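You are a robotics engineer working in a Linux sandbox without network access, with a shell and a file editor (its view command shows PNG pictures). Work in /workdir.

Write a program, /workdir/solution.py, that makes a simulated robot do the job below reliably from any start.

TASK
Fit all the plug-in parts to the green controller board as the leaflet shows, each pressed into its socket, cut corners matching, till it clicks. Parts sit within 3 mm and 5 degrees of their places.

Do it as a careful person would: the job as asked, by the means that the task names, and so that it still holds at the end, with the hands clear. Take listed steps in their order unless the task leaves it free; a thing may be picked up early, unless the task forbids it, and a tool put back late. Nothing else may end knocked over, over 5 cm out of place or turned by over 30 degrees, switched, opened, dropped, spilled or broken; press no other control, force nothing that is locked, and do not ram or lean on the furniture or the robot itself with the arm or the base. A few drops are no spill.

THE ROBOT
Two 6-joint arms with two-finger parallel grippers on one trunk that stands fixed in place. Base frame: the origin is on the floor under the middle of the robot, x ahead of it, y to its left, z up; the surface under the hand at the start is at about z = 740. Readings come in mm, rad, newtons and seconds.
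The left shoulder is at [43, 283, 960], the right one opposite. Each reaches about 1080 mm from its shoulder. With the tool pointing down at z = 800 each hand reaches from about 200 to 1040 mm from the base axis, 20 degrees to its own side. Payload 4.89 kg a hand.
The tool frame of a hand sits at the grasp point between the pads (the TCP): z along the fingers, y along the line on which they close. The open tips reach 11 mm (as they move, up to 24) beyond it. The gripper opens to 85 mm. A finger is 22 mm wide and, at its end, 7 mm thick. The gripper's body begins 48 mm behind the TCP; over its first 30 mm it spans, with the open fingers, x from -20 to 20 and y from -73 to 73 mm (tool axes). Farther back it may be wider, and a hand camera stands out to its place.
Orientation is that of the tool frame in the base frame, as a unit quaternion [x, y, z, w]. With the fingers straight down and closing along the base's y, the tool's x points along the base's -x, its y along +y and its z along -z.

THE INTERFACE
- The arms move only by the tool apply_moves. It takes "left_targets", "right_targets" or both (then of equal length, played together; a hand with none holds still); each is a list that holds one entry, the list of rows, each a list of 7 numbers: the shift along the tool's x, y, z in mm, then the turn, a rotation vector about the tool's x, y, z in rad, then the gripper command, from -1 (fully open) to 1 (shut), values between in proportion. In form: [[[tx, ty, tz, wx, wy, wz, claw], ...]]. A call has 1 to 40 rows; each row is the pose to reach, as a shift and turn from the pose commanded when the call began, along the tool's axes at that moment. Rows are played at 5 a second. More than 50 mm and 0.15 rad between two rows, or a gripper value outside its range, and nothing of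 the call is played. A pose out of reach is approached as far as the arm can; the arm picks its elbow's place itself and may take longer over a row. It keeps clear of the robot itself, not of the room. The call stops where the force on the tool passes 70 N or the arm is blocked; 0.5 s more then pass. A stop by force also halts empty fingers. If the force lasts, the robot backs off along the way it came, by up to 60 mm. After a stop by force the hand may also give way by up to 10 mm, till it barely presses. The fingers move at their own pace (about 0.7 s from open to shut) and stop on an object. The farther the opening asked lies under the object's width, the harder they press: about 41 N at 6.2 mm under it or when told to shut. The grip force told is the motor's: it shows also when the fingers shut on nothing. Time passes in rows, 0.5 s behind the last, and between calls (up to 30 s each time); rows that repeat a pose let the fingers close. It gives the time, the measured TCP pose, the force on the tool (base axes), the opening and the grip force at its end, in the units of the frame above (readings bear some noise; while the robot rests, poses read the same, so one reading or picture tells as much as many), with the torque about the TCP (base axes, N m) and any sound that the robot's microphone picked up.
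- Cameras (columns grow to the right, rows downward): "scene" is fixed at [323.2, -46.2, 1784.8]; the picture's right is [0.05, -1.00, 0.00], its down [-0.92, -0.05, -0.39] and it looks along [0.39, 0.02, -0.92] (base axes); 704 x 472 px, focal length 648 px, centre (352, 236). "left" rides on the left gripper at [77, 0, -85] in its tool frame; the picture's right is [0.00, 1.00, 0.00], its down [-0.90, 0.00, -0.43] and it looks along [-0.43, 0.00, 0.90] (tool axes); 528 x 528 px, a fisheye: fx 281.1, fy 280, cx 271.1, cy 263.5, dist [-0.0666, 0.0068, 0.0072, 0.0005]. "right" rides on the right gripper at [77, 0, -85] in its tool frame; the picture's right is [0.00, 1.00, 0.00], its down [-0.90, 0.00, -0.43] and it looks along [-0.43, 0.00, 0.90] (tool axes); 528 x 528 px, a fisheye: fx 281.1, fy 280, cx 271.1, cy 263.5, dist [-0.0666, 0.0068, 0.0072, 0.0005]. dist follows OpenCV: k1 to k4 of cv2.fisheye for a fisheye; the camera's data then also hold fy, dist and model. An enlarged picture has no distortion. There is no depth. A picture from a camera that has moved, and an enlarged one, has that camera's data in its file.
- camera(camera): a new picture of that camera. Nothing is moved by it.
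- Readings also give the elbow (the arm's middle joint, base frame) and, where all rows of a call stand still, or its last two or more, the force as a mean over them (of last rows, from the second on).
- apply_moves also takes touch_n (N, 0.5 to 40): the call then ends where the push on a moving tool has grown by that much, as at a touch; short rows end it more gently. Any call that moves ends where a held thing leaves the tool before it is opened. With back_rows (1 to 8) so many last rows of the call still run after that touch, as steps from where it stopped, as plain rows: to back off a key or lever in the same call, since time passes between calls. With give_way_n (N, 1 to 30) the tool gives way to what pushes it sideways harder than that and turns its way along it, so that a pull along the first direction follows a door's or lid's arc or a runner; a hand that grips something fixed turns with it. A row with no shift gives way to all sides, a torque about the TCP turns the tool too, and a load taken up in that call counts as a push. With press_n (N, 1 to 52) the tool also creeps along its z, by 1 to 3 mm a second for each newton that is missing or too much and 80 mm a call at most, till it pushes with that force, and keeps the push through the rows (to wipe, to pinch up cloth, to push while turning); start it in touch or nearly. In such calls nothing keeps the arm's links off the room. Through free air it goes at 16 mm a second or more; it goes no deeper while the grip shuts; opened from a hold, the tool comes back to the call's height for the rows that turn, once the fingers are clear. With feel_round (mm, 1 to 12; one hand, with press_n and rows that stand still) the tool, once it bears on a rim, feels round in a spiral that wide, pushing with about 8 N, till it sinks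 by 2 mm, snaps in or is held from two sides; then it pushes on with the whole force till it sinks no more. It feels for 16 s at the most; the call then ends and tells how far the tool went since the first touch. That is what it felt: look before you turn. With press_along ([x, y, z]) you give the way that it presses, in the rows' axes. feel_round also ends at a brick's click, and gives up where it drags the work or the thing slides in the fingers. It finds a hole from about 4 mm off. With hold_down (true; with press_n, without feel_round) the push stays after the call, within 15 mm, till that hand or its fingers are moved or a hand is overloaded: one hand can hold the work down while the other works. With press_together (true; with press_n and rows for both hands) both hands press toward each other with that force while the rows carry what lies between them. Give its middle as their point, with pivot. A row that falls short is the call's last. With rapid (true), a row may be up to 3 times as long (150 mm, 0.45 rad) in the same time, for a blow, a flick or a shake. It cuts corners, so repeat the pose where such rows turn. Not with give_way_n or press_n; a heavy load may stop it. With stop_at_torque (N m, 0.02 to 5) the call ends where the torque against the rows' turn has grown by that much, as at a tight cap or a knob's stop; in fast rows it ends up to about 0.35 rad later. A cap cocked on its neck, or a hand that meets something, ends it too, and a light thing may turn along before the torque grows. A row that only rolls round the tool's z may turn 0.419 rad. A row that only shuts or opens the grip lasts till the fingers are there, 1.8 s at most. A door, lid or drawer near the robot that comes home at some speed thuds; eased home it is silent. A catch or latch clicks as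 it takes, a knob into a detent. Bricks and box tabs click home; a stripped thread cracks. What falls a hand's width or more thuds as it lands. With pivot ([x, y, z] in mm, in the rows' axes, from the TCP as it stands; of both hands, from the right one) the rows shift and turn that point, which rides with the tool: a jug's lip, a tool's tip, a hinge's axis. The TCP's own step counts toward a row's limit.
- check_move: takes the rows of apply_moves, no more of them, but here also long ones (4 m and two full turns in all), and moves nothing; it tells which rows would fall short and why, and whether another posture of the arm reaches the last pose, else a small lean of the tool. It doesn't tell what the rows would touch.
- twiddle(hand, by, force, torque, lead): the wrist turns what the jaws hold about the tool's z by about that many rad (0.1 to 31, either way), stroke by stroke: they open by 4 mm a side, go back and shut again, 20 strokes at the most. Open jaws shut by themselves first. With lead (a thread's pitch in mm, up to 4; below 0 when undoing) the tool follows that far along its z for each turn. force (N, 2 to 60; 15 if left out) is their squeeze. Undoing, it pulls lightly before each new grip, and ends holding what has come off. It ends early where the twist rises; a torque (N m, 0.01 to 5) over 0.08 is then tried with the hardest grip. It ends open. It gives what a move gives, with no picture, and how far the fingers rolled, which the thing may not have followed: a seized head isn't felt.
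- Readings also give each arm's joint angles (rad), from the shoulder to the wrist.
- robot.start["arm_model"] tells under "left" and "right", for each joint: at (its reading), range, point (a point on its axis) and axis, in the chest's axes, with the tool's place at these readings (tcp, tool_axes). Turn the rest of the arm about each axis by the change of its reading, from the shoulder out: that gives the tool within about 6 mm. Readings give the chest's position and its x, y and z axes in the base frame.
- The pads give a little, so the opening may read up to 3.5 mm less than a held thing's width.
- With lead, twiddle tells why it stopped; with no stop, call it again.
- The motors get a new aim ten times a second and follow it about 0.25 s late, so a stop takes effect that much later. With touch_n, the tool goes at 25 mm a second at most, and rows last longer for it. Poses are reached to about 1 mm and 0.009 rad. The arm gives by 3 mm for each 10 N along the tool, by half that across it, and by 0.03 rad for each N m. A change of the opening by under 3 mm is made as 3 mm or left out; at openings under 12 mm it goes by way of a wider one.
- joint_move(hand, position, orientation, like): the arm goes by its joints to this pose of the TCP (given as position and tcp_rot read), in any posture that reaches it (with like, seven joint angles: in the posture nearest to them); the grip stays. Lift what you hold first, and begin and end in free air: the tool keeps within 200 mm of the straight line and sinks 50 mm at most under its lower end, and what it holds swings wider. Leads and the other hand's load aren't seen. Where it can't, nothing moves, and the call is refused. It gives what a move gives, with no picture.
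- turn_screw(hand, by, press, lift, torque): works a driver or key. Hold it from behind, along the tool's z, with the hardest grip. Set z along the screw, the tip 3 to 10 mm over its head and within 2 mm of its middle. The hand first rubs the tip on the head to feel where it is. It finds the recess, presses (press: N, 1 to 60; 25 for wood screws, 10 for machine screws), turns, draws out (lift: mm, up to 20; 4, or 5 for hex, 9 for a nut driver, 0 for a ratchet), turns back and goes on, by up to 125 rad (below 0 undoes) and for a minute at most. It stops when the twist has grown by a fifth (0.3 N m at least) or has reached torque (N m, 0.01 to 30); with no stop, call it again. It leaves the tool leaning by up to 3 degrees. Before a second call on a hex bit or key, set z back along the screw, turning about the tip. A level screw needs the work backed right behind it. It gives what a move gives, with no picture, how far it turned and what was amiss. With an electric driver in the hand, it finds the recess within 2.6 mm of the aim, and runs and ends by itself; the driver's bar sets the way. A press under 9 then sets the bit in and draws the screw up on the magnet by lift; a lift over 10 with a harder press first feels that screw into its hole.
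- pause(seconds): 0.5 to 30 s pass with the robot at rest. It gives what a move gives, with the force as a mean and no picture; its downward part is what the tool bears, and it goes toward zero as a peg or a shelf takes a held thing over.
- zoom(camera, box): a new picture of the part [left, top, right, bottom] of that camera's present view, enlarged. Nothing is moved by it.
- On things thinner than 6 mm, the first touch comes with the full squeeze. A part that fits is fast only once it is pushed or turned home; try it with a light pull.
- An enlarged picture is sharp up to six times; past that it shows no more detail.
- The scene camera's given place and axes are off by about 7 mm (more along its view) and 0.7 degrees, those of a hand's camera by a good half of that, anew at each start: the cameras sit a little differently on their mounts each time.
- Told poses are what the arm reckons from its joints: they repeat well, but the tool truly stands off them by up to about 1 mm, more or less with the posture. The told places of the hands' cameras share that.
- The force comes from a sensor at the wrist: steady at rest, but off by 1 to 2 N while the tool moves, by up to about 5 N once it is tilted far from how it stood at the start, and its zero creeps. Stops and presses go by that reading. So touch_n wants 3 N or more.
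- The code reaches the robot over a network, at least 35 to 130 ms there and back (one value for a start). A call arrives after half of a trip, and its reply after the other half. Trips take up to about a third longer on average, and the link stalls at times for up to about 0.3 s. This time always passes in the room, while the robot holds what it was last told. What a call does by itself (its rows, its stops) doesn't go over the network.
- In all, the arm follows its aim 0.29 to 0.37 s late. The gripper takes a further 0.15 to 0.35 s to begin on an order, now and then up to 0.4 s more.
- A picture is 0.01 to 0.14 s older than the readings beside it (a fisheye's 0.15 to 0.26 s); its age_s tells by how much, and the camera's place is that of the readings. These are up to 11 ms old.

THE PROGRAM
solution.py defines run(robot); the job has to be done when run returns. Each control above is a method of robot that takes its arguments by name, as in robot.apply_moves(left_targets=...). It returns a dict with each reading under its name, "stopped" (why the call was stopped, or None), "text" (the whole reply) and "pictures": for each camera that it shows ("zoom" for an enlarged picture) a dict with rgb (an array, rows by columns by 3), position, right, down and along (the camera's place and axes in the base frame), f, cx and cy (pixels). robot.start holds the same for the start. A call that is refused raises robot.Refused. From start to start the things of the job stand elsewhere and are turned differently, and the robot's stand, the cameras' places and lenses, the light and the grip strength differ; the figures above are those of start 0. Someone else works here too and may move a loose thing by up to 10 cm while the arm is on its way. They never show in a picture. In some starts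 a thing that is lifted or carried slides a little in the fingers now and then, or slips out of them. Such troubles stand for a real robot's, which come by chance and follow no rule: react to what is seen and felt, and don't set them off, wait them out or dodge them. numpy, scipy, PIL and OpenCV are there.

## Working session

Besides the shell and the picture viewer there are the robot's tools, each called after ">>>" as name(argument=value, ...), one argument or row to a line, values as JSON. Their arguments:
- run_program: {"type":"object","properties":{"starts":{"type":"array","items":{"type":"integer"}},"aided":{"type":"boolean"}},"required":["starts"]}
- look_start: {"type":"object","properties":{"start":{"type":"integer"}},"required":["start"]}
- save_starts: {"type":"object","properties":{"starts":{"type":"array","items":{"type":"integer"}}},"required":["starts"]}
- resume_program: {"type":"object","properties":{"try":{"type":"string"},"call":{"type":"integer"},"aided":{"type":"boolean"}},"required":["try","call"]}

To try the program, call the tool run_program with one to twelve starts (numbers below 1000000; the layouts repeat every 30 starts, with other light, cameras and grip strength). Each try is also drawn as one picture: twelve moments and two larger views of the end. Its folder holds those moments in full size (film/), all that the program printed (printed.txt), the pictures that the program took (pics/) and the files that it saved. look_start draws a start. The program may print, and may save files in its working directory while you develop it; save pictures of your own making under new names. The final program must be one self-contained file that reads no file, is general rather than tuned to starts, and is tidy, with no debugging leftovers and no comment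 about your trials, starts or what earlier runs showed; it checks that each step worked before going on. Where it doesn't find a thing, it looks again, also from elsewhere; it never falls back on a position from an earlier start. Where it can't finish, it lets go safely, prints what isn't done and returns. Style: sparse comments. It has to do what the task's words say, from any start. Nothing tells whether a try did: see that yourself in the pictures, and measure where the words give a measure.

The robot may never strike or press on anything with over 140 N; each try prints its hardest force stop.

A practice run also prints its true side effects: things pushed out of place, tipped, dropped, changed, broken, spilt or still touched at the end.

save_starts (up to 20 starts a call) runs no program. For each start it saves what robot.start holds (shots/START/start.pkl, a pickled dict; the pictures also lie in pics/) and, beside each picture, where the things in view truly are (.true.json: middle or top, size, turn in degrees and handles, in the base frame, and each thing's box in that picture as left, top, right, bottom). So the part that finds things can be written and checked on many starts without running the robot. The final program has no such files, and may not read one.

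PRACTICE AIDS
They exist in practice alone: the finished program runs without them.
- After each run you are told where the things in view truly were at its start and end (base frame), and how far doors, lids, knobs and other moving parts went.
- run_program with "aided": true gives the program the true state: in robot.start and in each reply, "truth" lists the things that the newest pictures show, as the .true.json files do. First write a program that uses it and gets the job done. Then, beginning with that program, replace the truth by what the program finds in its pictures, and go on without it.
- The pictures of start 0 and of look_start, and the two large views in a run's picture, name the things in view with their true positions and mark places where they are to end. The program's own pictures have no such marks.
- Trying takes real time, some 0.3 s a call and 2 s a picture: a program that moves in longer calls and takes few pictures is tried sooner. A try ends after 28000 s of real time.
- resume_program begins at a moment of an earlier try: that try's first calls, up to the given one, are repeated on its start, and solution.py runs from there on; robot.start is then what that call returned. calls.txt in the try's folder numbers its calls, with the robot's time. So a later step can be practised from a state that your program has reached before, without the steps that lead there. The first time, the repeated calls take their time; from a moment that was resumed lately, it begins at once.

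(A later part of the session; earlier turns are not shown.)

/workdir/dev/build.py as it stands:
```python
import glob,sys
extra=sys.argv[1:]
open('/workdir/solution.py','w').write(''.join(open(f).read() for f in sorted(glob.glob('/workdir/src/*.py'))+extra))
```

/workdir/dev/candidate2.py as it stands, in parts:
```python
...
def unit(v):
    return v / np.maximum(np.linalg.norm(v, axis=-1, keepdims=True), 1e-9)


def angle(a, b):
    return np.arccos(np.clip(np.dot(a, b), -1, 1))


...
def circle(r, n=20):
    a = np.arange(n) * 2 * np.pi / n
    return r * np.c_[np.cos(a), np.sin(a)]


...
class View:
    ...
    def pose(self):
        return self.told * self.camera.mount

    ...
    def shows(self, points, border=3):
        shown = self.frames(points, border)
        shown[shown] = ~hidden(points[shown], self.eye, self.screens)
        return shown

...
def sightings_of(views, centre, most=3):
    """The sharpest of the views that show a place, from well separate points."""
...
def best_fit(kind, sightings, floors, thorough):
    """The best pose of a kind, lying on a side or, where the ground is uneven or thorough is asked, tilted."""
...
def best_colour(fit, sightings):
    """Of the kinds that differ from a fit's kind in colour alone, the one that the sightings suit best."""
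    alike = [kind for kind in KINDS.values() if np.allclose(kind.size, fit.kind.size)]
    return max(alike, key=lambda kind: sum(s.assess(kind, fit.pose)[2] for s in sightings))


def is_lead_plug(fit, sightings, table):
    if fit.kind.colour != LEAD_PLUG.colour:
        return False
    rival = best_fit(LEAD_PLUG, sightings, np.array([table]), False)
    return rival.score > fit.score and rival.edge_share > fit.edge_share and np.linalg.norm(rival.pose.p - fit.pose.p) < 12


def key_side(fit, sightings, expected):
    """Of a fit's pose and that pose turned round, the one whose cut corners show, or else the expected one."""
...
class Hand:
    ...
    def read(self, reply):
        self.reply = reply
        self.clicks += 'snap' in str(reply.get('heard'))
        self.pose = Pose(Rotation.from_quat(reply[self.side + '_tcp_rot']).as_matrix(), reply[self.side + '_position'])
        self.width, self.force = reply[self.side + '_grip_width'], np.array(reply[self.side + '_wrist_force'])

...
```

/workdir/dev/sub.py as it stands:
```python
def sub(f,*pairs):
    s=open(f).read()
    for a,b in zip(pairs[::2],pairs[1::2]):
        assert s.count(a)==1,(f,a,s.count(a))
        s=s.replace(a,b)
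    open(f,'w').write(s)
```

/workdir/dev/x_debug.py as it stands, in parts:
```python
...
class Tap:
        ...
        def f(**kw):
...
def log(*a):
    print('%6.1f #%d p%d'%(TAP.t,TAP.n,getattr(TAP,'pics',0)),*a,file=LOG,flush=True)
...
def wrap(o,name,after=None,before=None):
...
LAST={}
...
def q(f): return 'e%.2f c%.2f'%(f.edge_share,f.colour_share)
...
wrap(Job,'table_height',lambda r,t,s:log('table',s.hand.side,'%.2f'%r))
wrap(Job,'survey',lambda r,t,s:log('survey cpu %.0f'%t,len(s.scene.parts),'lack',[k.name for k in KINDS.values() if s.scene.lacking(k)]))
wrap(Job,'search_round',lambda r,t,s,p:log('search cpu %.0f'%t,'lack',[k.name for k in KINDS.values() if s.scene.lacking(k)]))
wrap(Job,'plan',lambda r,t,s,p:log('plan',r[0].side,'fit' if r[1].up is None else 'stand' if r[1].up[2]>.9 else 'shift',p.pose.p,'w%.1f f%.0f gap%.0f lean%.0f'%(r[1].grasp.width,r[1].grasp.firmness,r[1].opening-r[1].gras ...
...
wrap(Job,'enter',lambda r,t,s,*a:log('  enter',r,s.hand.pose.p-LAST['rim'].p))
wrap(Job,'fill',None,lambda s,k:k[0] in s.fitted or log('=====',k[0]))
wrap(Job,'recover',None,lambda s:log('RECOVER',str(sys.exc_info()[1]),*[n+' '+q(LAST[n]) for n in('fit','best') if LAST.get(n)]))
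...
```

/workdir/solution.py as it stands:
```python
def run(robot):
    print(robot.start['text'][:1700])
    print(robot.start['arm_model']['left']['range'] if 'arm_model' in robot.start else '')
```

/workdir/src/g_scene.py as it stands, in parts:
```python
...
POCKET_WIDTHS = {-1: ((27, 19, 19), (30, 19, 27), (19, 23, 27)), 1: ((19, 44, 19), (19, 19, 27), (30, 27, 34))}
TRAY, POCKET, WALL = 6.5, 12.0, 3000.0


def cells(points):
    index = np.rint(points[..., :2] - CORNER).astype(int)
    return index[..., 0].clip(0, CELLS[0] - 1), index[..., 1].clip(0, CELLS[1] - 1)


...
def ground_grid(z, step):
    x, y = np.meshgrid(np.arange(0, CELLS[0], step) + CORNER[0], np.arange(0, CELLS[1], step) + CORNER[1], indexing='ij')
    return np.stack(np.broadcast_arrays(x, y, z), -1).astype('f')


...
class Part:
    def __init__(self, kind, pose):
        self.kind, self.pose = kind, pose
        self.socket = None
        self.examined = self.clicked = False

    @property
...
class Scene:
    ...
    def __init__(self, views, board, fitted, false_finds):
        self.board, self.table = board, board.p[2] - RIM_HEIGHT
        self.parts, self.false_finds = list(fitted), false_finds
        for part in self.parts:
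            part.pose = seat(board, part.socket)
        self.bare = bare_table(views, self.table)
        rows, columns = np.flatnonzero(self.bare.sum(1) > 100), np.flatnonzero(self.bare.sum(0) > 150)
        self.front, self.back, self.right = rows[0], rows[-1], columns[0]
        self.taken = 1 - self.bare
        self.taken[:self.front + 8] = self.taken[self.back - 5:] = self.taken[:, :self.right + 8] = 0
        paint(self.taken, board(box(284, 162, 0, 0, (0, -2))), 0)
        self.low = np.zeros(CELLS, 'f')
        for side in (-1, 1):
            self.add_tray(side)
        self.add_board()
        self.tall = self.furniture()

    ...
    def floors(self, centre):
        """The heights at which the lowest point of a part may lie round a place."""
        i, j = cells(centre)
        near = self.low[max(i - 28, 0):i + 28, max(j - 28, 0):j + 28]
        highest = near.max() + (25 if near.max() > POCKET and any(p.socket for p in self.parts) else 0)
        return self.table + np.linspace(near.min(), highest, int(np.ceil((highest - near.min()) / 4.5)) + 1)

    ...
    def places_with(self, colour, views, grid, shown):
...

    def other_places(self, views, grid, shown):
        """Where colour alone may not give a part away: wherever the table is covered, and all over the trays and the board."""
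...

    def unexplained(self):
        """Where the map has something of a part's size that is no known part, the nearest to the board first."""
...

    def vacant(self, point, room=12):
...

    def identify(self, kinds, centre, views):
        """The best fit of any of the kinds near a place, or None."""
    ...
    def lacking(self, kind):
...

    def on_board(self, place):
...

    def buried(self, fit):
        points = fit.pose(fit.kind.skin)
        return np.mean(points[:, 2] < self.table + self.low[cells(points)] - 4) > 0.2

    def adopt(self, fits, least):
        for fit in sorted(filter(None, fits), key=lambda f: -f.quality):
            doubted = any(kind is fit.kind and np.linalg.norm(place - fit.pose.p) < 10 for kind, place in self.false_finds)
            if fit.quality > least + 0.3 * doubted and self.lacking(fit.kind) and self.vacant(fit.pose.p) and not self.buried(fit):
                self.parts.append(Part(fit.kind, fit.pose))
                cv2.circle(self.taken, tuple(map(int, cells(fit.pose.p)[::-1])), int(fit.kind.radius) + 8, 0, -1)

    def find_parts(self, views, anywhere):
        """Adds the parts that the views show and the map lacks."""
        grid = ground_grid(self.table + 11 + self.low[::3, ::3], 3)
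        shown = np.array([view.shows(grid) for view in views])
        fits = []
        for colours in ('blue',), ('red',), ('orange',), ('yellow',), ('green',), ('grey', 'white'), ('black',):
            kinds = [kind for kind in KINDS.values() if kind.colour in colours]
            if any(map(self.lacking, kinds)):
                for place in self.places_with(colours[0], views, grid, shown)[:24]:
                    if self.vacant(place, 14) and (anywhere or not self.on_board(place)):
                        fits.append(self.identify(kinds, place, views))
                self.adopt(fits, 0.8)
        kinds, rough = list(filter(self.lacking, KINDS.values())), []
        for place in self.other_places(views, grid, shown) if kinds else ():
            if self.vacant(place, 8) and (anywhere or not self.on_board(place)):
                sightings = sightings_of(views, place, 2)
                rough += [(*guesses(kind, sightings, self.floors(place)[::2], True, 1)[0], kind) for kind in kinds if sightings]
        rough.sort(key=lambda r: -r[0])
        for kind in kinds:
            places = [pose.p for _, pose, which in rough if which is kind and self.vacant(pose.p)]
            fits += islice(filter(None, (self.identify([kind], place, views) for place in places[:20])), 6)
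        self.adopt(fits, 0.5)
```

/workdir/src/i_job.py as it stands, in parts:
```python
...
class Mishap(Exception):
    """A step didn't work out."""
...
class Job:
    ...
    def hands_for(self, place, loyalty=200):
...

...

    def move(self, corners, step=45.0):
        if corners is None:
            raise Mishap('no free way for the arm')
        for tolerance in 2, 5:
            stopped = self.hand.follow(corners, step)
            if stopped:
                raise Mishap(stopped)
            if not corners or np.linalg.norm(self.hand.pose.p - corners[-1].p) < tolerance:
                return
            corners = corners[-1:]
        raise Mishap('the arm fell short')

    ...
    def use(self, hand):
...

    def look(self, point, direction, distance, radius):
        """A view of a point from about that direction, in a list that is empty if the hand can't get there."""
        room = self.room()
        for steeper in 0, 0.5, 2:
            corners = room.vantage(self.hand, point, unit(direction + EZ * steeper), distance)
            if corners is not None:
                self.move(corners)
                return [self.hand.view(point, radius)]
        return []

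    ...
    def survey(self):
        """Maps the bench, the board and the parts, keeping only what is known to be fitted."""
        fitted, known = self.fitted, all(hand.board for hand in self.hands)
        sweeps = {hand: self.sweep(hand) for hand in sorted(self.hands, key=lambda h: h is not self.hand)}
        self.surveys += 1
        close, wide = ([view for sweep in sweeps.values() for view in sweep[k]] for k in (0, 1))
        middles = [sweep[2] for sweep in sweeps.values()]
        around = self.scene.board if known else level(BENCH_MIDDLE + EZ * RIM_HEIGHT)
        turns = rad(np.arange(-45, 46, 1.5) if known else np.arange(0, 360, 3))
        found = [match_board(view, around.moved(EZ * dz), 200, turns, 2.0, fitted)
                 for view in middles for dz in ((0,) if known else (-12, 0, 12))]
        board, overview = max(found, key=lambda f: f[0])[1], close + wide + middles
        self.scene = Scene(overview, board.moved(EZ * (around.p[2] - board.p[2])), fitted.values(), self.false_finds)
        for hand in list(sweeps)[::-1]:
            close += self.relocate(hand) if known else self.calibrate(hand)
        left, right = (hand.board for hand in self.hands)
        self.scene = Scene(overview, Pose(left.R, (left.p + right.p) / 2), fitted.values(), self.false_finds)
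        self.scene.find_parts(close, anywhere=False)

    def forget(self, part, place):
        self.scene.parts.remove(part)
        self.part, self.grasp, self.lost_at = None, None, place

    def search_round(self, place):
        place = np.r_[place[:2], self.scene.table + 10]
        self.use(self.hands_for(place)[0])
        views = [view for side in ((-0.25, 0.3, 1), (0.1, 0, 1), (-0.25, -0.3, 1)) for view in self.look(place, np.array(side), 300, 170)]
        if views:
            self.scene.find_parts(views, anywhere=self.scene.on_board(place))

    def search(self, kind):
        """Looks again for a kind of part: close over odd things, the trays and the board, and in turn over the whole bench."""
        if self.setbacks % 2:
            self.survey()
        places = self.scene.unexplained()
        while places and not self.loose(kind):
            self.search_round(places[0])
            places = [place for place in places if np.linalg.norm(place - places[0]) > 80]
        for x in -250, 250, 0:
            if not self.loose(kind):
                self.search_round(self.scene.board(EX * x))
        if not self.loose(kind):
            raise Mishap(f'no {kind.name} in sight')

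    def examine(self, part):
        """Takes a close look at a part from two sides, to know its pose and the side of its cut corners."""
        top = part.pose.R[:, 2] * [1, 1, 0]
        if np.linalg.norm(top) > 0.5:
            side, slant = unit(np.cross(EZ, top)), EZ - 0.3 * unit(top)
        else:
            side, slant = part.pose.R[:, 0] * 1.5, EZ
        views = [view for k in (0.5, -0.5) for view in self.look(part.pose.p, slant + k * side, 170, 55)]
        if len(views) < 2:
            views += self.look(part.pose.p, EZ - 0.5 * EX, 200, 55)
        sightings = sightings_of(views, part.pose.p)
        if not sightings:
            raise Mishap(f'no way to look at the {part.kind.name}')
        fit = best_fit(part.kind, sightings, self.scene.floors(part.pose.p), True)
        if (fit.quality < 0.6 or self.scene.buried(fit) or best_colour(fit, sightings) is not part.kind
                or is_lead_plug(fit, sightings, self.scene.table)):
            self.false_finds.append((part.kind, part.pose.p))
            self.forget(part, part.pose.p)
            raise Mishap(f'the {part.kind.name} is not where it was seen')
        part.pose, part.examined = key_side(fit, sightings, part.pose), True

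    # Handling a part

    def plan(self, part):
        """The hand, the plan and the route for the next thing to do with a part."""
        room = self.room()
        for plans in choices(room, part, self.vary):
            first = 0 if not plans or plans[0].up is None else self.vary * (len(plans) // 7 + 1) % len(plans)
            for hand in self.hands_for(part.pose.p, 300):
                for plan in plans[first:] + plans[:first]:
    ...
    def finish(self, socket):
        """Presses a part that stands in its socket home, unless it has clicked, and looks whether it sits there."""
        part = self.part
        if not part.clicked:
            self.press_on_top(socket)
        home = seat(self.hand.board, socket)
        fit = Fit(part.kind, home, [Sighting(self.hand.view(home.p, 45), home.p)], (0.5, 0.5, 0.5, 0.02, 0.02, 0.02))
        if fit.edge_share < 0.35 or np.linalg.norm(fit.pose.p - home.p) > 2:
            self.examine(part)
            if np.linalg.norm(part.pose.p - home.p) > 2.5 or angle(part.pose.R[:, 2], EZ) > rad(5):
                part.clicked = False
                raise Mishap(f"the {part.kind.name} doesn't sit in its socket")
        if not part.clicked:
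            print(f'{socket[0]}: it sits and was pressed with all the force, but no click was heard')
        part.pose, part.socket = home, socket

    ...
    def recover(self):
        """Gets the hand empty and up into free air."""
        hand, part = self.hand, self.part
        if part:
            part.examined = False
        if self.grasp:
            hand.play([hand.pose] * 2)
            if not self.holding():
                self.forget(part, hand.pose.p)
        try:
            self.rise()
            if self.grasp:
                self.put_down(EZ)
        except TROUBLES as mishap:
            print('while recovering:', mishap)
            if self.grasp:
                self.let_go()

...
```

View /workdir/pics/m.png

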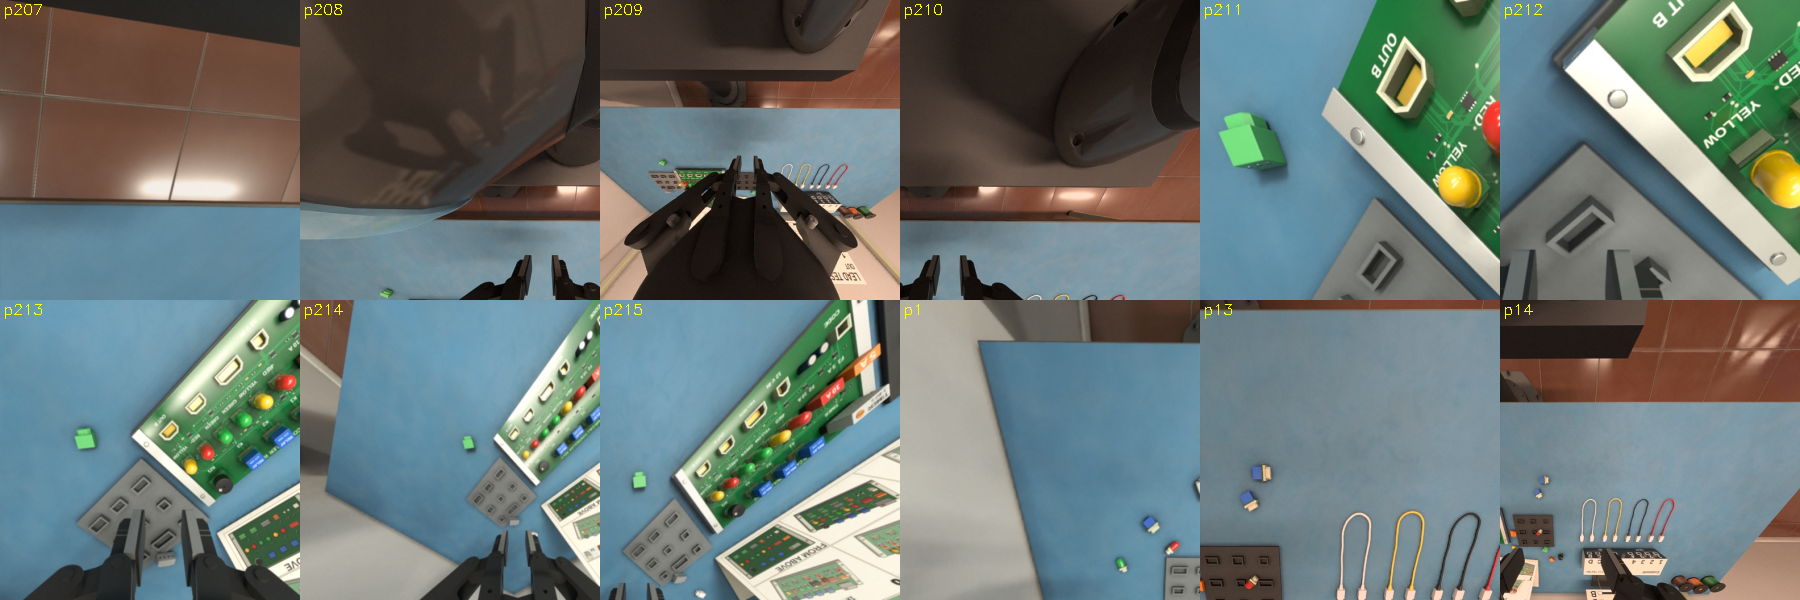

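```bash
cd /workdir; cp -r src dev/src_c2; PYTHONPATH=dev python3 - <<'E'
from sub import sub
sub('src/g_scene.py',
'''        self.examined = self.clicked = False
''','''        self.sure = self.examined = self.clicked = False
''',
'''        self.parts, self.false_finds = list(fitted), false_finds
''','''        self.parts, self.candidates, self.false_finds = list(fitted), [], false_finds
''',
'''    def buried(self, fit):
        points = fit.pose(fit.kind.skin)
        return np.mean(points[:, 2] < self.table + self.low[cells(points)] - 4) > 0.2

    def adopt(self, fits, least):
        for fit in sorted(filter(None, fits), key=lambda f: -f.quality):
            doubted = any(kind is fit.kind and np.linalg.norm(place - fit.pose.p) < 10 for kind, place in self.false_finds)
            if fit.quality > least + 0.3 * doubted and self.lacking(fit.kind) and self.vacant(fit.pose.p) and not self.buried(fit):
                self.parts.append(Part(fit.kind, fit.pose))
                cv2.circle(self.taken, tuple(map(int, cells(fit.pose.p)[::-1])), int(fit.kind.radius) + 8, 0, -1)

    def find_parts(self, views, anywhere):
        """Adds the parts that the views show and the map lacks."""
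        grid = ground_grid(self.table + 11 + self.low[::3, ::3], 3)
        shown = np.array([view.shows(grid) for view in views])
        fits = []
        for colours in ('blue',), ('red',), ('orange',), ('yellow',), ('green',), ('grey', 'white'), ('black',):
            kinds = [kind for kind in KINDS.values() if kind.colour in colours]
            if any(map(self.lacking, kinds)):
                for place in self.places_with(colours[0], views, grid, shown)[:24]:
                    if self.vacant(place, 14) and (anywhere or not self.on_board(place)):
                        fits.append(self.identify(kinds, place, views))
                self.adopt(fits, 0.8)
        kinds, rough = list(filter(self.lacking, KINDS.values())), []
        for place in self.other_places(views, grid, shown) if kinds else ():
            if self.vacant(place, 8) and (anywhere or not self.on_board(place)):
                sightings''','''    def plausible(self, fit):
        """Whether a fit lies on the bench, and not within a tray or the board."""
        points = fit.pose(fit.kind.skin)
        return cells(fit.pose.p)[0] > self.front + 12 and np.mean(points[:, 2] < self.table + self.low[cells(points)] - 4) < 0.2

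    def credit(self, fit):
        return fit.quality - 0.3 * sum(kind is fit.kind and np.linalg.norm(place - fit.pose.p) < 10 for kind, place in self.false_finds)

    def confirm(self, part):
        part.sure = True
        cv2.circle(self.taken, tuple(map(int, cells(part.pose.p)[::-1])), int(part.kind.radius) + 8, 0, -1)

    def adopt(self, least=0.5):
        """Takes the best candidates for the parts that the map lacks, and keeps the rest in reserve."""
        fits = sorted(filter(self.plausible, filter(None, self.candidates)), key=self.credit, reverse=True)
        for fit in fits:
            if self.credit(fit) > least and self.lacking(fit.kind) and self.vacant(fit.pose.p):
                self.parts.append(Part(fit.kind, fit.pose))
                if self.credit(fit) > SURE:
                    self.confirm(self.parts[-1])
        self.candidates = [fit for fit in fits if self.vacant(fit.pose.p)]

    def find_parts(self, views, around=None):
        """Adds the parts that the views show and the map lacks: all that are off the board, or those round a place."""
        def wanted(place):
            near = around is None or np.linalg.norm(place - around) < 190
            return near and self.vacant(place, 8) and (not self.on_board(place) or (around is not None and self.on_board(around)))

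        grid = ground_grid(self.table + 11 + self.low[::3, ::3], 3)
        shown = np.array([view.shows(grid) for view in views])
        self.candidates = []
        for colours in ('blue',), ('red',), ('orange',), ('yellow',), ('green',), ('grey', 'white'), ('black',):
            kinds = [kind for kind in KINDS.values() if kind.colour in colours]
            if any(map(self.lacking, kinds)):
                places = islice(filter(wanted, self.places_with(colours[0], views, grid, shown)), 24)
                self.candidates += [self.identify(kinds, place, views) for place in places if self.vacant(place, 14)]
                self.adopt(SURE)
        kinds, rough = list(filter(self.lacking, KINDS.values())), []
        for place in self.other_places(views, grid, shown) if kinds else ():
            if wanted(place):
                sightings''',
'''            fits += islice(filter(None, (self.identify([kind], place, views) for place in places[:20])), 6)
        self.adopt(fits, 0.5)
''','''            self.candidates += islice(filter(None, (self.identify([kind], place, views) for place in places[:20])), 6)
        self.adopt()
''',
'''TRAY, POCKET, WALL = 6.5, 12.0, 3000.0
''','''TRAY, POCKET, WALL = 6.5, 12.0, 3000.0
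SURE = 0.8
''')
sub('src/i_job.py',
'''    def move(self, corners, step=45.0):
        if corners is None:
            raise Mishap('no free way for the arm')
        for tolerance in 2, 5:
''','''    def move(self, corners, step=45.0, tolerances=(2, 5)):
        if corners is None:
            raise Mishap('no free way for the arm')
        for tolerance in tolerances:
''',
'''                self.move(corners)
                return [self.hand.view(point, radius)]
''','''                self.move(corners, tolerances=[80])
                return [self.hand.view(point, radius)]
''',
'''        self.scene.find_parts(close, anywhere=False)
''','''        self.scene.find_parts(close)
''')
s=open('src/i_job.py').read()
a,b=s.index("    def forget(self"),s.index("    # Handling a part")
s=s[:a]+'''    def forget(self, part, place):
        self.scene.parts.remove(part)
        self.part, self.grasp, self.lost_at = None, None, place if part.sure else None

    def doubt(self, part):
        self.false_finds.append((part.kind, part.pose.p))
        self.forget(part, part.pose.p)

    def search_round(self, place):
        place, views = np.r_[max(place[0], 360), place[1], self.scene.table + 10], []
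        self.use(self.hands_for(place)[0])
        for side in (-0.25, 0.3, 1), (0.1, 0, 1), (-0.25, -0.3, 1):
            for view in self.look(place, np.array(side), 300, 100):
                views += [view, *(self.hand.view(place + (x, y, 0), 90) for x, y in product((-80, 80), repeat=2))]
        if views:
            self.scene.find_parts(views, place)

    def examine(self, part):
        """Takes a close look from two sides, to know a part's pose and the side of its cut corners; tells whether it is there."""
        top = part.pose.R[:, 2] * [1, 1, 0]
        if np.linalg.norm(top) > 0.5:
            side, slant = unit(np.cross(EZ, top)), EZ - 0.3 * unit(top)
        else:
            side, slant = part.pose.R[:, 0] * 1.5, EZ
        views = [view for k in (0.5, -0.5) for view in self.look(part.pose.p, slant + k * side, 170, 55)]
        if len(views) < 2:
            views += self.look(part.pose.p, EZ - 0.5 * EX, 200, 55)
        sightings = sightings_of(views, part.pose.p)
        fit = sightings and best_fit(part.kind, sightings, self.scene.floors(part.pose.p), True)
        if (not fit or fit.quality < 0.6 or not self.scene.plausible(fit) or best_colour(fit, sightings) is not part.kind
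                or is_lead_plug(fit, sightings, self.scene.table)):
            self.doubt(part)
            return False
        part.pose, part.examined = key_side(fit, sightings, part.pose), True
        if not part.sure:
            self.scene.confirm(part)
        return True

    def choose(self, kind):
        """Goes through the finds of a kind until a close look bears one out; tells whether one did."""
        self.scene.adopt()
        while loose := self.loose(kind):
            part = self.part = loose[self.setbacks // 5 % len(loose)]
            if part.examined:
                return True
            self.use(self.hands_for(part.pose.p)[self.setbacks % 4 == 3])
            if self.examine(part):
                return True
            if part.sure:
                raise Mishap(f'the {kind.name} is not where it was seen')
            self.scene.adopt()
        return False

    def search(self, kind):
        """Looks again for a kind of part: over the whole bench, then close over odd things, the trays and the board."""
        self.survey()
        odd, fixtures = self.scene.unexplained(), [self.scene.board(EX * x)[:2] for x in (-250, 250, 0)]
        while not self.choose(kind):
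            if not odd + fixtures:
                self.false_finds.clear()
                raise Mishap(f'no {kind.name} in sight')
            place = (odd or fixtures).pop(0)
            self.search_round(place)
            odd = [other for other in odd if np.linalg.norm(other - place) > 80]

'''+s[b:]
open('src/i_job.py','w').write(s)
sub('src/i_job.py',
'''            self.examine(part)
            if np.linalg.norm(part.pose.p - home.p) > 2.5 or angle(part.pose.R[:, 2], EZ) > rad(5):
''','''            if not self.examine(part) or np.linalg.norm(part.pose.p - home.p) > 2.5 or angle(part.pose.R[:, 2], EZ) > rad(5):
''',
'''        if not self.loose(kind):
            self.search(kind)
        loose = self.loose(kind)
        part = self.part = loose[self.setbacks // 5 % len(loose)]
        if not part.examined:
            self.use(self.hands_for(part.pose.p)[self.setbacks % 4 == 3])
            self.examine(part)
        offset''','''        if not self.choose(kind):
            self.search(kind)
        part = self.part
        offset''',
'''        if part:
            part.examined = False
        if self.grasp:
''','''        if part:
            part.examined = False
            if not part.sure:
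                self.doubt(part)
        if self.grasp:
''')
sub('dev/x_debug.py',"wrap(Job,'fill'","wrap(Job,'doubt',lambda r,t,s,p:log('DOUBT',p.kind.name,p.pose.p,p.sure,q(LAST['best'])))\nwrap(Job,'fill'",
"'lack',[k.name for k in KINDS.values() if s.scene.lacking(k)]))\nwrap(Job,'search_round'","'lack',[k.name for k in KINDS.values() if s.scene.lacking(k)],'weak',[(p.kind.name,p.pose.p.round()) for p in s.scene.parts if not p.sure]))\nwrap(Job,'search_round'",
"log('search cpu %.0f'%t,'lack',[k.name for k in KINDS.values() if s.scene.lacking(k)]))","log('search cpu %.0f'%t,p,'lack',[k.name for k in KINDS.values() if s.scene.lacking(k)],'weak',[(p.kind.name,p.pose.p.round()) for p in s.scene.parts if not p.sure]))")
E
grep -n "buried\|anywhere" src/*.py; python3 dev/build.py; awk 'length>140' solution.py; ls dev/x_*; sed -n '/def find_parts/,$p' src/g_scene.py
```

```text
dev/x_body.py
dev/x_debug.py
dev/x_drop.py
dev/x_exp.py
dev/x_meet.py
dev/x_survey.py
    def find_parts(self, views, around=None):
        """Adds the parts that the views show and the map lacks: all that are off the board, or those round a place."""
        def wanted(place):
            near = around is None or np.linalg.norm(place - around) < 190
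            return near and self.vacant(place, 8) and (not self.on_board(place) or (around is not None and self.on_board(around)))

        grid = ground_grid(self.table + 11 + self.low[::3, ::3], 3)
        shown = np.array([view.shows(grid) for view in views])
        self.candidates = []
        for colours in ('blue',), ('red',), ('orange',), ('yellow',), ('green',), ('grey', 'white'), ('black',):
            kinds = [kind for kind in KINDS.values() if kind.colour in colours]
            if any(map(self.lacking, kinds)):
                places = islice(filter(wanted, self.places_with(colours[0], views, grid, shown)), 24)
                self.candidates += [self.identify(kinds, place, views) for place in places if self.vacant(place, 14)]
                self.adopt(SURE)
        kinds, rough = list(filter(self.lacking, KINDS.values())), []
        for place in self.other_places(views, grid, shown) if kinds else ():
            if wanted(place):
                sightings = sightings_of(views, place, 2)
                rough += [(*guesses(kind, sightings, self.floors(place)[::2], True, 1)[0], kind) for kind in kinds if sightings]
        rough.sort(key=lambda r: -r[0])
        for kind in kinds:
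            places = [pose.p for _, pose, which in rough if which is kind and self.vacant(pose.p)]
            self.candidates += islice(filter(None, (self.identify([kind], place, views) for place in places[:20])), 6)
        self.adopt()
```

```bash
cd /workdir && ls && wc -l src/*.py solution.py && cat src/g_scene.py
```

```text
dev
holds.pkl
log.txt
pics
runs
shots
solution.py
src
start0
   167 src/a_geometry.py
    87 src/b_models.py
   104 src/c_view.py
   262 src/d_pose.py
   170 src/e_arm.py
    89 src/f_board.py
   230 src/g_scene.py
   293 src/h_plan.py
   538 src/i_job.py
  1940 solution.py
  3880 total


CORNER, CELLS = np.array([100, -900]), (1200, 1800)
POCKET_WIDTHS = {-1: ((27, 19, 19), (30, 19, 27), (19, 23, 27)), 1: ((19, 44, 19), (19, 19, 27), (30, 27, 34))}
TRAY, POCKET, WALL = 6.5, 12.0, 3000.0
SURE = 0.8


def cells(points):
    index = np.rint(points[..., :2] - CORNER).astype(int)
    return index[..., 0].clip(0, CELLS[0] - 1), index[..., 1].clip(0, CELLS[1] - 1)


def paint(image, points, value):
    cv2.fillConvexPoly(image, cv2.convexHull(np.stack(cells(points)[::-1], 1).astype(np.int32)), value)


def widen(image, by):
    return cv2.dilate(image, np.ones((2 * by + 1,) * 2, np.uint8))


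def ground_grid(z, step):
    x, y = np.meshgrid(np.arange(0, CELLS[0], step) + CORNER[0], np.arange(0, CELLS[1], step) + CORNER[1], indexing='ij')
    return np.stack(np.broadcast_arrays(x, y, z), -1).astype('f')


def colour_cast(views):
    """How far a camera's colours are off, judged by the table."""
    seen = np.vstack([chroma(view.log[::8, ::8]).reshape(-1, 3) for view in views])[:, :2]
    blueness = seen[:, 1] - seen[:, 0]
    return np.median(seen[blueness > np.percentile(blueness, 75) - 0.24], 0) - (-0.30, 0.19)


def bare_table(views, z):
    """Where any view shows the table's own colour."""
    grid = ground_grid(z, 2)
    bare = np.zeros(grid.shape[:2], bool)
    for view in views:
        colours = chroma(view.log) - [*view.camera.cast, 0]
        blue = likeness(colours, 'table') > 0.5
        if blue.sum() > 2000:
            blue &= colours[..., 2] > np.median(colours[blue, 2]) - 0.7
            bare |= (view.sample(grid, blue.astype('f')) > 0.7) & view.frames(grid)
    labels, _ = ndimage.label(bare)
    bare &= np.bincount(labels.ravel())[labels] > 300
    return cv2.resize(bare.astype(np.uint8), CELLS[::-1], interpolation=cv2.INTER_NEAREST)


class Part:
    def __init__(self, kind, pose):
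        self.kind, self.pose = kind, pose
        self.socket = None
        self.sure = self.examined = self.clicked = False

    @property
    def upright(self):
        return self.pose.R[2, 2] > np.cos(rad(14))


class Scene:
    """The bench as a map of heights, with the parts on it."""

    def __init__(self, views, board, fitted, false_finds):
        self.board, self.table = board, board.p[2] - RIM_HEIGHT
        self.parts, self.candidates, self.false_finds = list(fitted), [], false_finds
        for part in self.parts:
            part.pose = seat(board, part.socket)
        self.bare = bare_table(views, self.table)
        rows, columns = np.flatnonzero(self.bare.sum(1) > 100), np.flatnonzero(self.bare.sum(0) > 150)
        self.front, self.back, self.right = rows[0], rows[-1], columns[0]
        self.taken = 1 - self.bare
        self.taken[:self.front + 8] = self.taken[self.back - 5:] = self.taken[:, :self.right + 8] = 0
        paint(self.taken, board(box(284, 162, 0, 0, (0, -2))), 0)
        self.low = np.zeros(CELLS, 'f')
        for side in (-1, 1):
            self.add_tray(side)
        self.add_board()
        self.tall = self.furniture()

    def add_tray(self, side):
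        around, best = self.board * level([side * 250, 0, 0]), (0.5, None)
        for turn in rad(np.arange(-40, 40, 1.0)):
            frame = around * level([0, 0, 0], turn)
            image = self.taken[cells(plane_grid(frame, 200, 200, 2))].astype('f')
            pattern = np.pad(np.ones((79, 74), 'f'), 4, constant_values=-1) / (79 * 74)
            _, score, _, (j, i) = cv2.minMaxLoc(cv2.matchTemplate(image, pattern, cv2.TM_CCORR))
            best = max(best, (score, frame * level([2 * i - 114, 2 * j - 119, 0])), key=lambda b: b[0])
        tray = best[1]
        if tray is not None:
            paint(self.taken, tray(box(170, 160, 0, 0)), 0)
            paint(self.low, tray(box(158, 148, 0, 0)), TRAY)
            for y, widths in zip((48, 0, -48), POCKET_WIDTHS[side]):
                for x, width in zip((-50, 0, 50), widths):
                    paint(self.low, tray(box(width, 18, 0, 0, (x, y))), POCKET)

    def add_board(self):
        paint(self.low, self.board(box(275, 151, 0, 0, (0, -2))), RIM_HEIGHT - 3.5)
        paint(self.low, self.board(box(242, 151, 0, 0, (0, -2))), RIM_HEIGHT - 6)
        paint(self.low, self.board(box(26, 12, 0, 0, (-74, -48))), RIM_HEIGHT + 8)
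        for _, name, x, y in PLAN:
            paint(self.low, self.board(stack((KINDS[name].rim, 0), at=(x, y))), RIM_HEIGHT)

    def furniture(self):
        """Walls, the leaflet that leans back, and whatever else is large: a low box with a card behind it."""
        large = cv2.morphologyEx(self.taken, cv2.MORPH_OPEN, np.ones((47, 47), np.uint8))
        large = self.taken & widen(large, 12)
        self.taken[widen(large, 4) > 0] = 0
        behind = cells(self.board(np.array([0, 260.0, 0])))
        labels, _ = ndimage.label(large[:behind[0] + 30])
        leaflet = (labels == max(labels[behind], 0.5)).any(0)
        depth = np.cumsum(np.maximum.accumulate(large, 0), 0, dtype='f')
        tall = np.where(leaflet, 8 + 1.9 * depth, np.maximum(100, 1.9 * depth - 150)).clip(0, 290) * large
        tall = tall.astype('f')
        tall[:-25, ~leaflet] = np.maximum(tall[:-25], tall[25:].clip(0, 100))[:, ~leaflet]
        tall[self.back - 50:] = tall[:, :self.right] = WALL
        return tall

    def heights(self, without=None):
        """The height of what stands on each square millimetre; leads and other small things count as low obstacles."""
        clutter = cv2.morphologyEx(self.taken, cv2.MORPH_OPEN, np.ones((3, 3), np.uint8)) * np.float32(18)
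        height = np.maximum(np.maximum(self.low, clutter), widen(self.tall, 5)) + np.float32(self.table)
        for part in self.parts:
            if part is not without:
                points = part.pose(part.kind.skin)
                np.maximum.at(height, cells(points), points[:, 2])
        return widen(height, 2)

    def floors(self, centre):
        """The heights at which the lowest point of a part may lie round a place."""
        i, j = cells(centre)
        near = self.low[max(i - 28, 0):i + 28, max(j - 28, 0):j + 28]
        highest = near.max() + (25 if near.max() > POCKET and any(p.socket for p in self.parts) else 0)
        return self.table + np.linspace(near.min(), highest, int(np.ceil((highest - near.min()) / 4.5)) + 1)

    def peaks(self, grid, share, floor):
        """Where a share stands out, off the furniture and off fixtures higher than floor; the plainest first."""
        share = share * ((widen(self.tall, 4) == 0) & (widen(self.low, 7) <= floor))[::3, ::3]
        share[:self.front // 3] = 0
        share = cv2.GaussianBlur(share, (0, 0), 1.6) - 0.7 * cv2.blur(share, (25, 25))
        peaks = (share > 0.2) & (share == widen(share, 5))
        return list(grid[peaks][np.argsort(-share[peaks])])

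    def places_with(self, colour, views, grid, shown):
        total = sum(view.sample(grid, likeness(chroma(view.log) - [*view.camera.cast, 0], colour)) * mask
                    for view, mask in zip(views, shown))
        share = total / np.maximum(shown.sum(0, 'f'), 1)
        return self.peaks(grid, share, {'grey': 0, 'black': 0, 'green': POCKET}.get(colour, WALL))

    def other_places(self, views, grid, shown):
        """Where colour alone may not give a part away: wherever the table is covered, and all over the trays and the board."""
        covered = cv2.blur(1 - bare_table(views, self.table + 8).astype('f'), (11, 11))[::3, ::3] * shown.any(0)
        covered[:self.front // 3 + 6] = 0
        spots = [place for place in self.peaks(grid, covered, 0) if self.vacant(place, 14)]
        return spots[:40] + list(grid[::7, ::7][widen(self.low, 12)[::21, ::21] > 0])

    def unexplained(self):
        """Where the map has something of a part's size that is no known part, the nearest to the board first."""
        blobs = cv2.morphologyEx(self.taken, cv2.MORPH_OPEN, np.ones((11, 11), np.uint8))
        places = cv2.connectedComponentsWithStats(blobs)[3][1:, ::-1] + CORNER
        distance = np.linalg.norm(places - self.board.p[:2], axis=1)
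        return [places[k] for k in np.argsort(distance) if distance[k] < 520]

    def vacant(self, point, room=12):
        return all(np.linalg.norm((point - part.pose.p)[:2]) > room for part in self.parts)

    def identify(self, kinds, centre, views):
        """The best fit of any of the kinds near a place, or None."""
        for _ in range(2):
            sightings = sightings_of(views, centre)
            if not sightings:
                return None
            fit = max((best_fit(kind, sightings, self.floors(centre), False) for kind in kinds), key=lambda f: f.score)
            if np.abs(fit.pose.p - centre)[:2].max() < 10 or fit.quality < 0.3:
                break
            centre = fit.pose.p
        return None if is_lead_plug(fit, sightings, self.table) else fit

    def lacking(self, kind):
        return sum(name == kind.name for _, name, _, _ in PLAN) - sum(part.kind is kind for part in self.parts)

    def on_board(self, place):
        return self.low[cells(place)] > POCKET

    def plausible(self, fit):
        """Whether a fit lies on the bench, and not within a tray or the board."""
        points = fit.pose(fit.kind.skin)
        return cells(fit.pose.p)[0] > self.front + 12 and np.mean(points[:, 2] < self.table + self.low[cells(points)] - 4) < 0.2

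    def credit(self, fit):
        return fit.quality - 0.3 * sum(kind is fit.kind and np.linalg.norm(place - fit.pose.p) < 10 for kind, place in self.false_finds)

    def confirm(self, part):
        part.sure = True
        cv2.circle(self.taken, tuple(map(int, cells(part.pose.p)[::-1])), int(part.kind.radius) + 8, 0, -1)

    def adopt(self, least=0.5):
        """Takes the best candidates for the parts that the map lacks, and keeps the rest in reserve."""
        fits = sorted(filter(self.plausible, filter(None, self.candidates)), key=self.credit, reverse=True)
        for fit in fits:
            if self.credit(fit) > least and self.lacking(fit.kind) and self.vacant(fit.pose.p):
                self.parts.append(Part(fit.kind, fit.pose))
                if self.credit(fit) > SURE:
                    self.confirm(self.parts[-1])
        self.candidates = [fit for fit in fits if self.vacant(fit.pose.p)]

    def find_parts(self, views, around=None):
        """Adds the parts that the views show and the map lacks: all that are off the board, or those round a place."""
        def wanted(place):
            near = around is None or np.linalg.norm(place - around) < 190
            return near and self.vacant(place, 8) and (not self.on_board(place) or (around is not None and self.on_board(around)))

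        grid = ground_grid(self.table + 11 + self.low[::3, ::3], 3)
        shown = np.array([view.shows(grid) for view in views])
        self.candidates = []
        for colours in ('blue',), ('red',), ('orange',), ('yellow',), ('green',), ('grey', 'white'), ('black',):
            kinds = [kind for kind in KINDS.values() if kind.colour in colours]
            if any(map(self.lacking, kinds)):
                places = islice(filter(wanted, self.places_with(colours[0], views, grid, shown)), 24)
                self.candidates += [self.identify(kinds, place, views) for place in places if self.vacant(place, 14)]
                self.adopt(SURE)
        kinds, rough = list(filter(self.lacking, KINDS.values())), []
        for place in self.other_places(views, grid, shown) if kinds else ():
            if wanted(place):
                sightings = sightings_of(views, place, 2)
                rough += [(*guesses(kind, sightings, self.floors(place)[::2], True, 1)[0], kind) for kind in kinds if sightings]
        rough.sort(key=lambda r: -r[0])
        for kind in kinds:
            places = [pose.p for _, pose, which in rough if which is kind and self.vacant(pose.p)]
            self.candidates += islice(filter(None, (self.identify([kind], place, views) for place in places[:20])), 6)
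        self.adopt()
```

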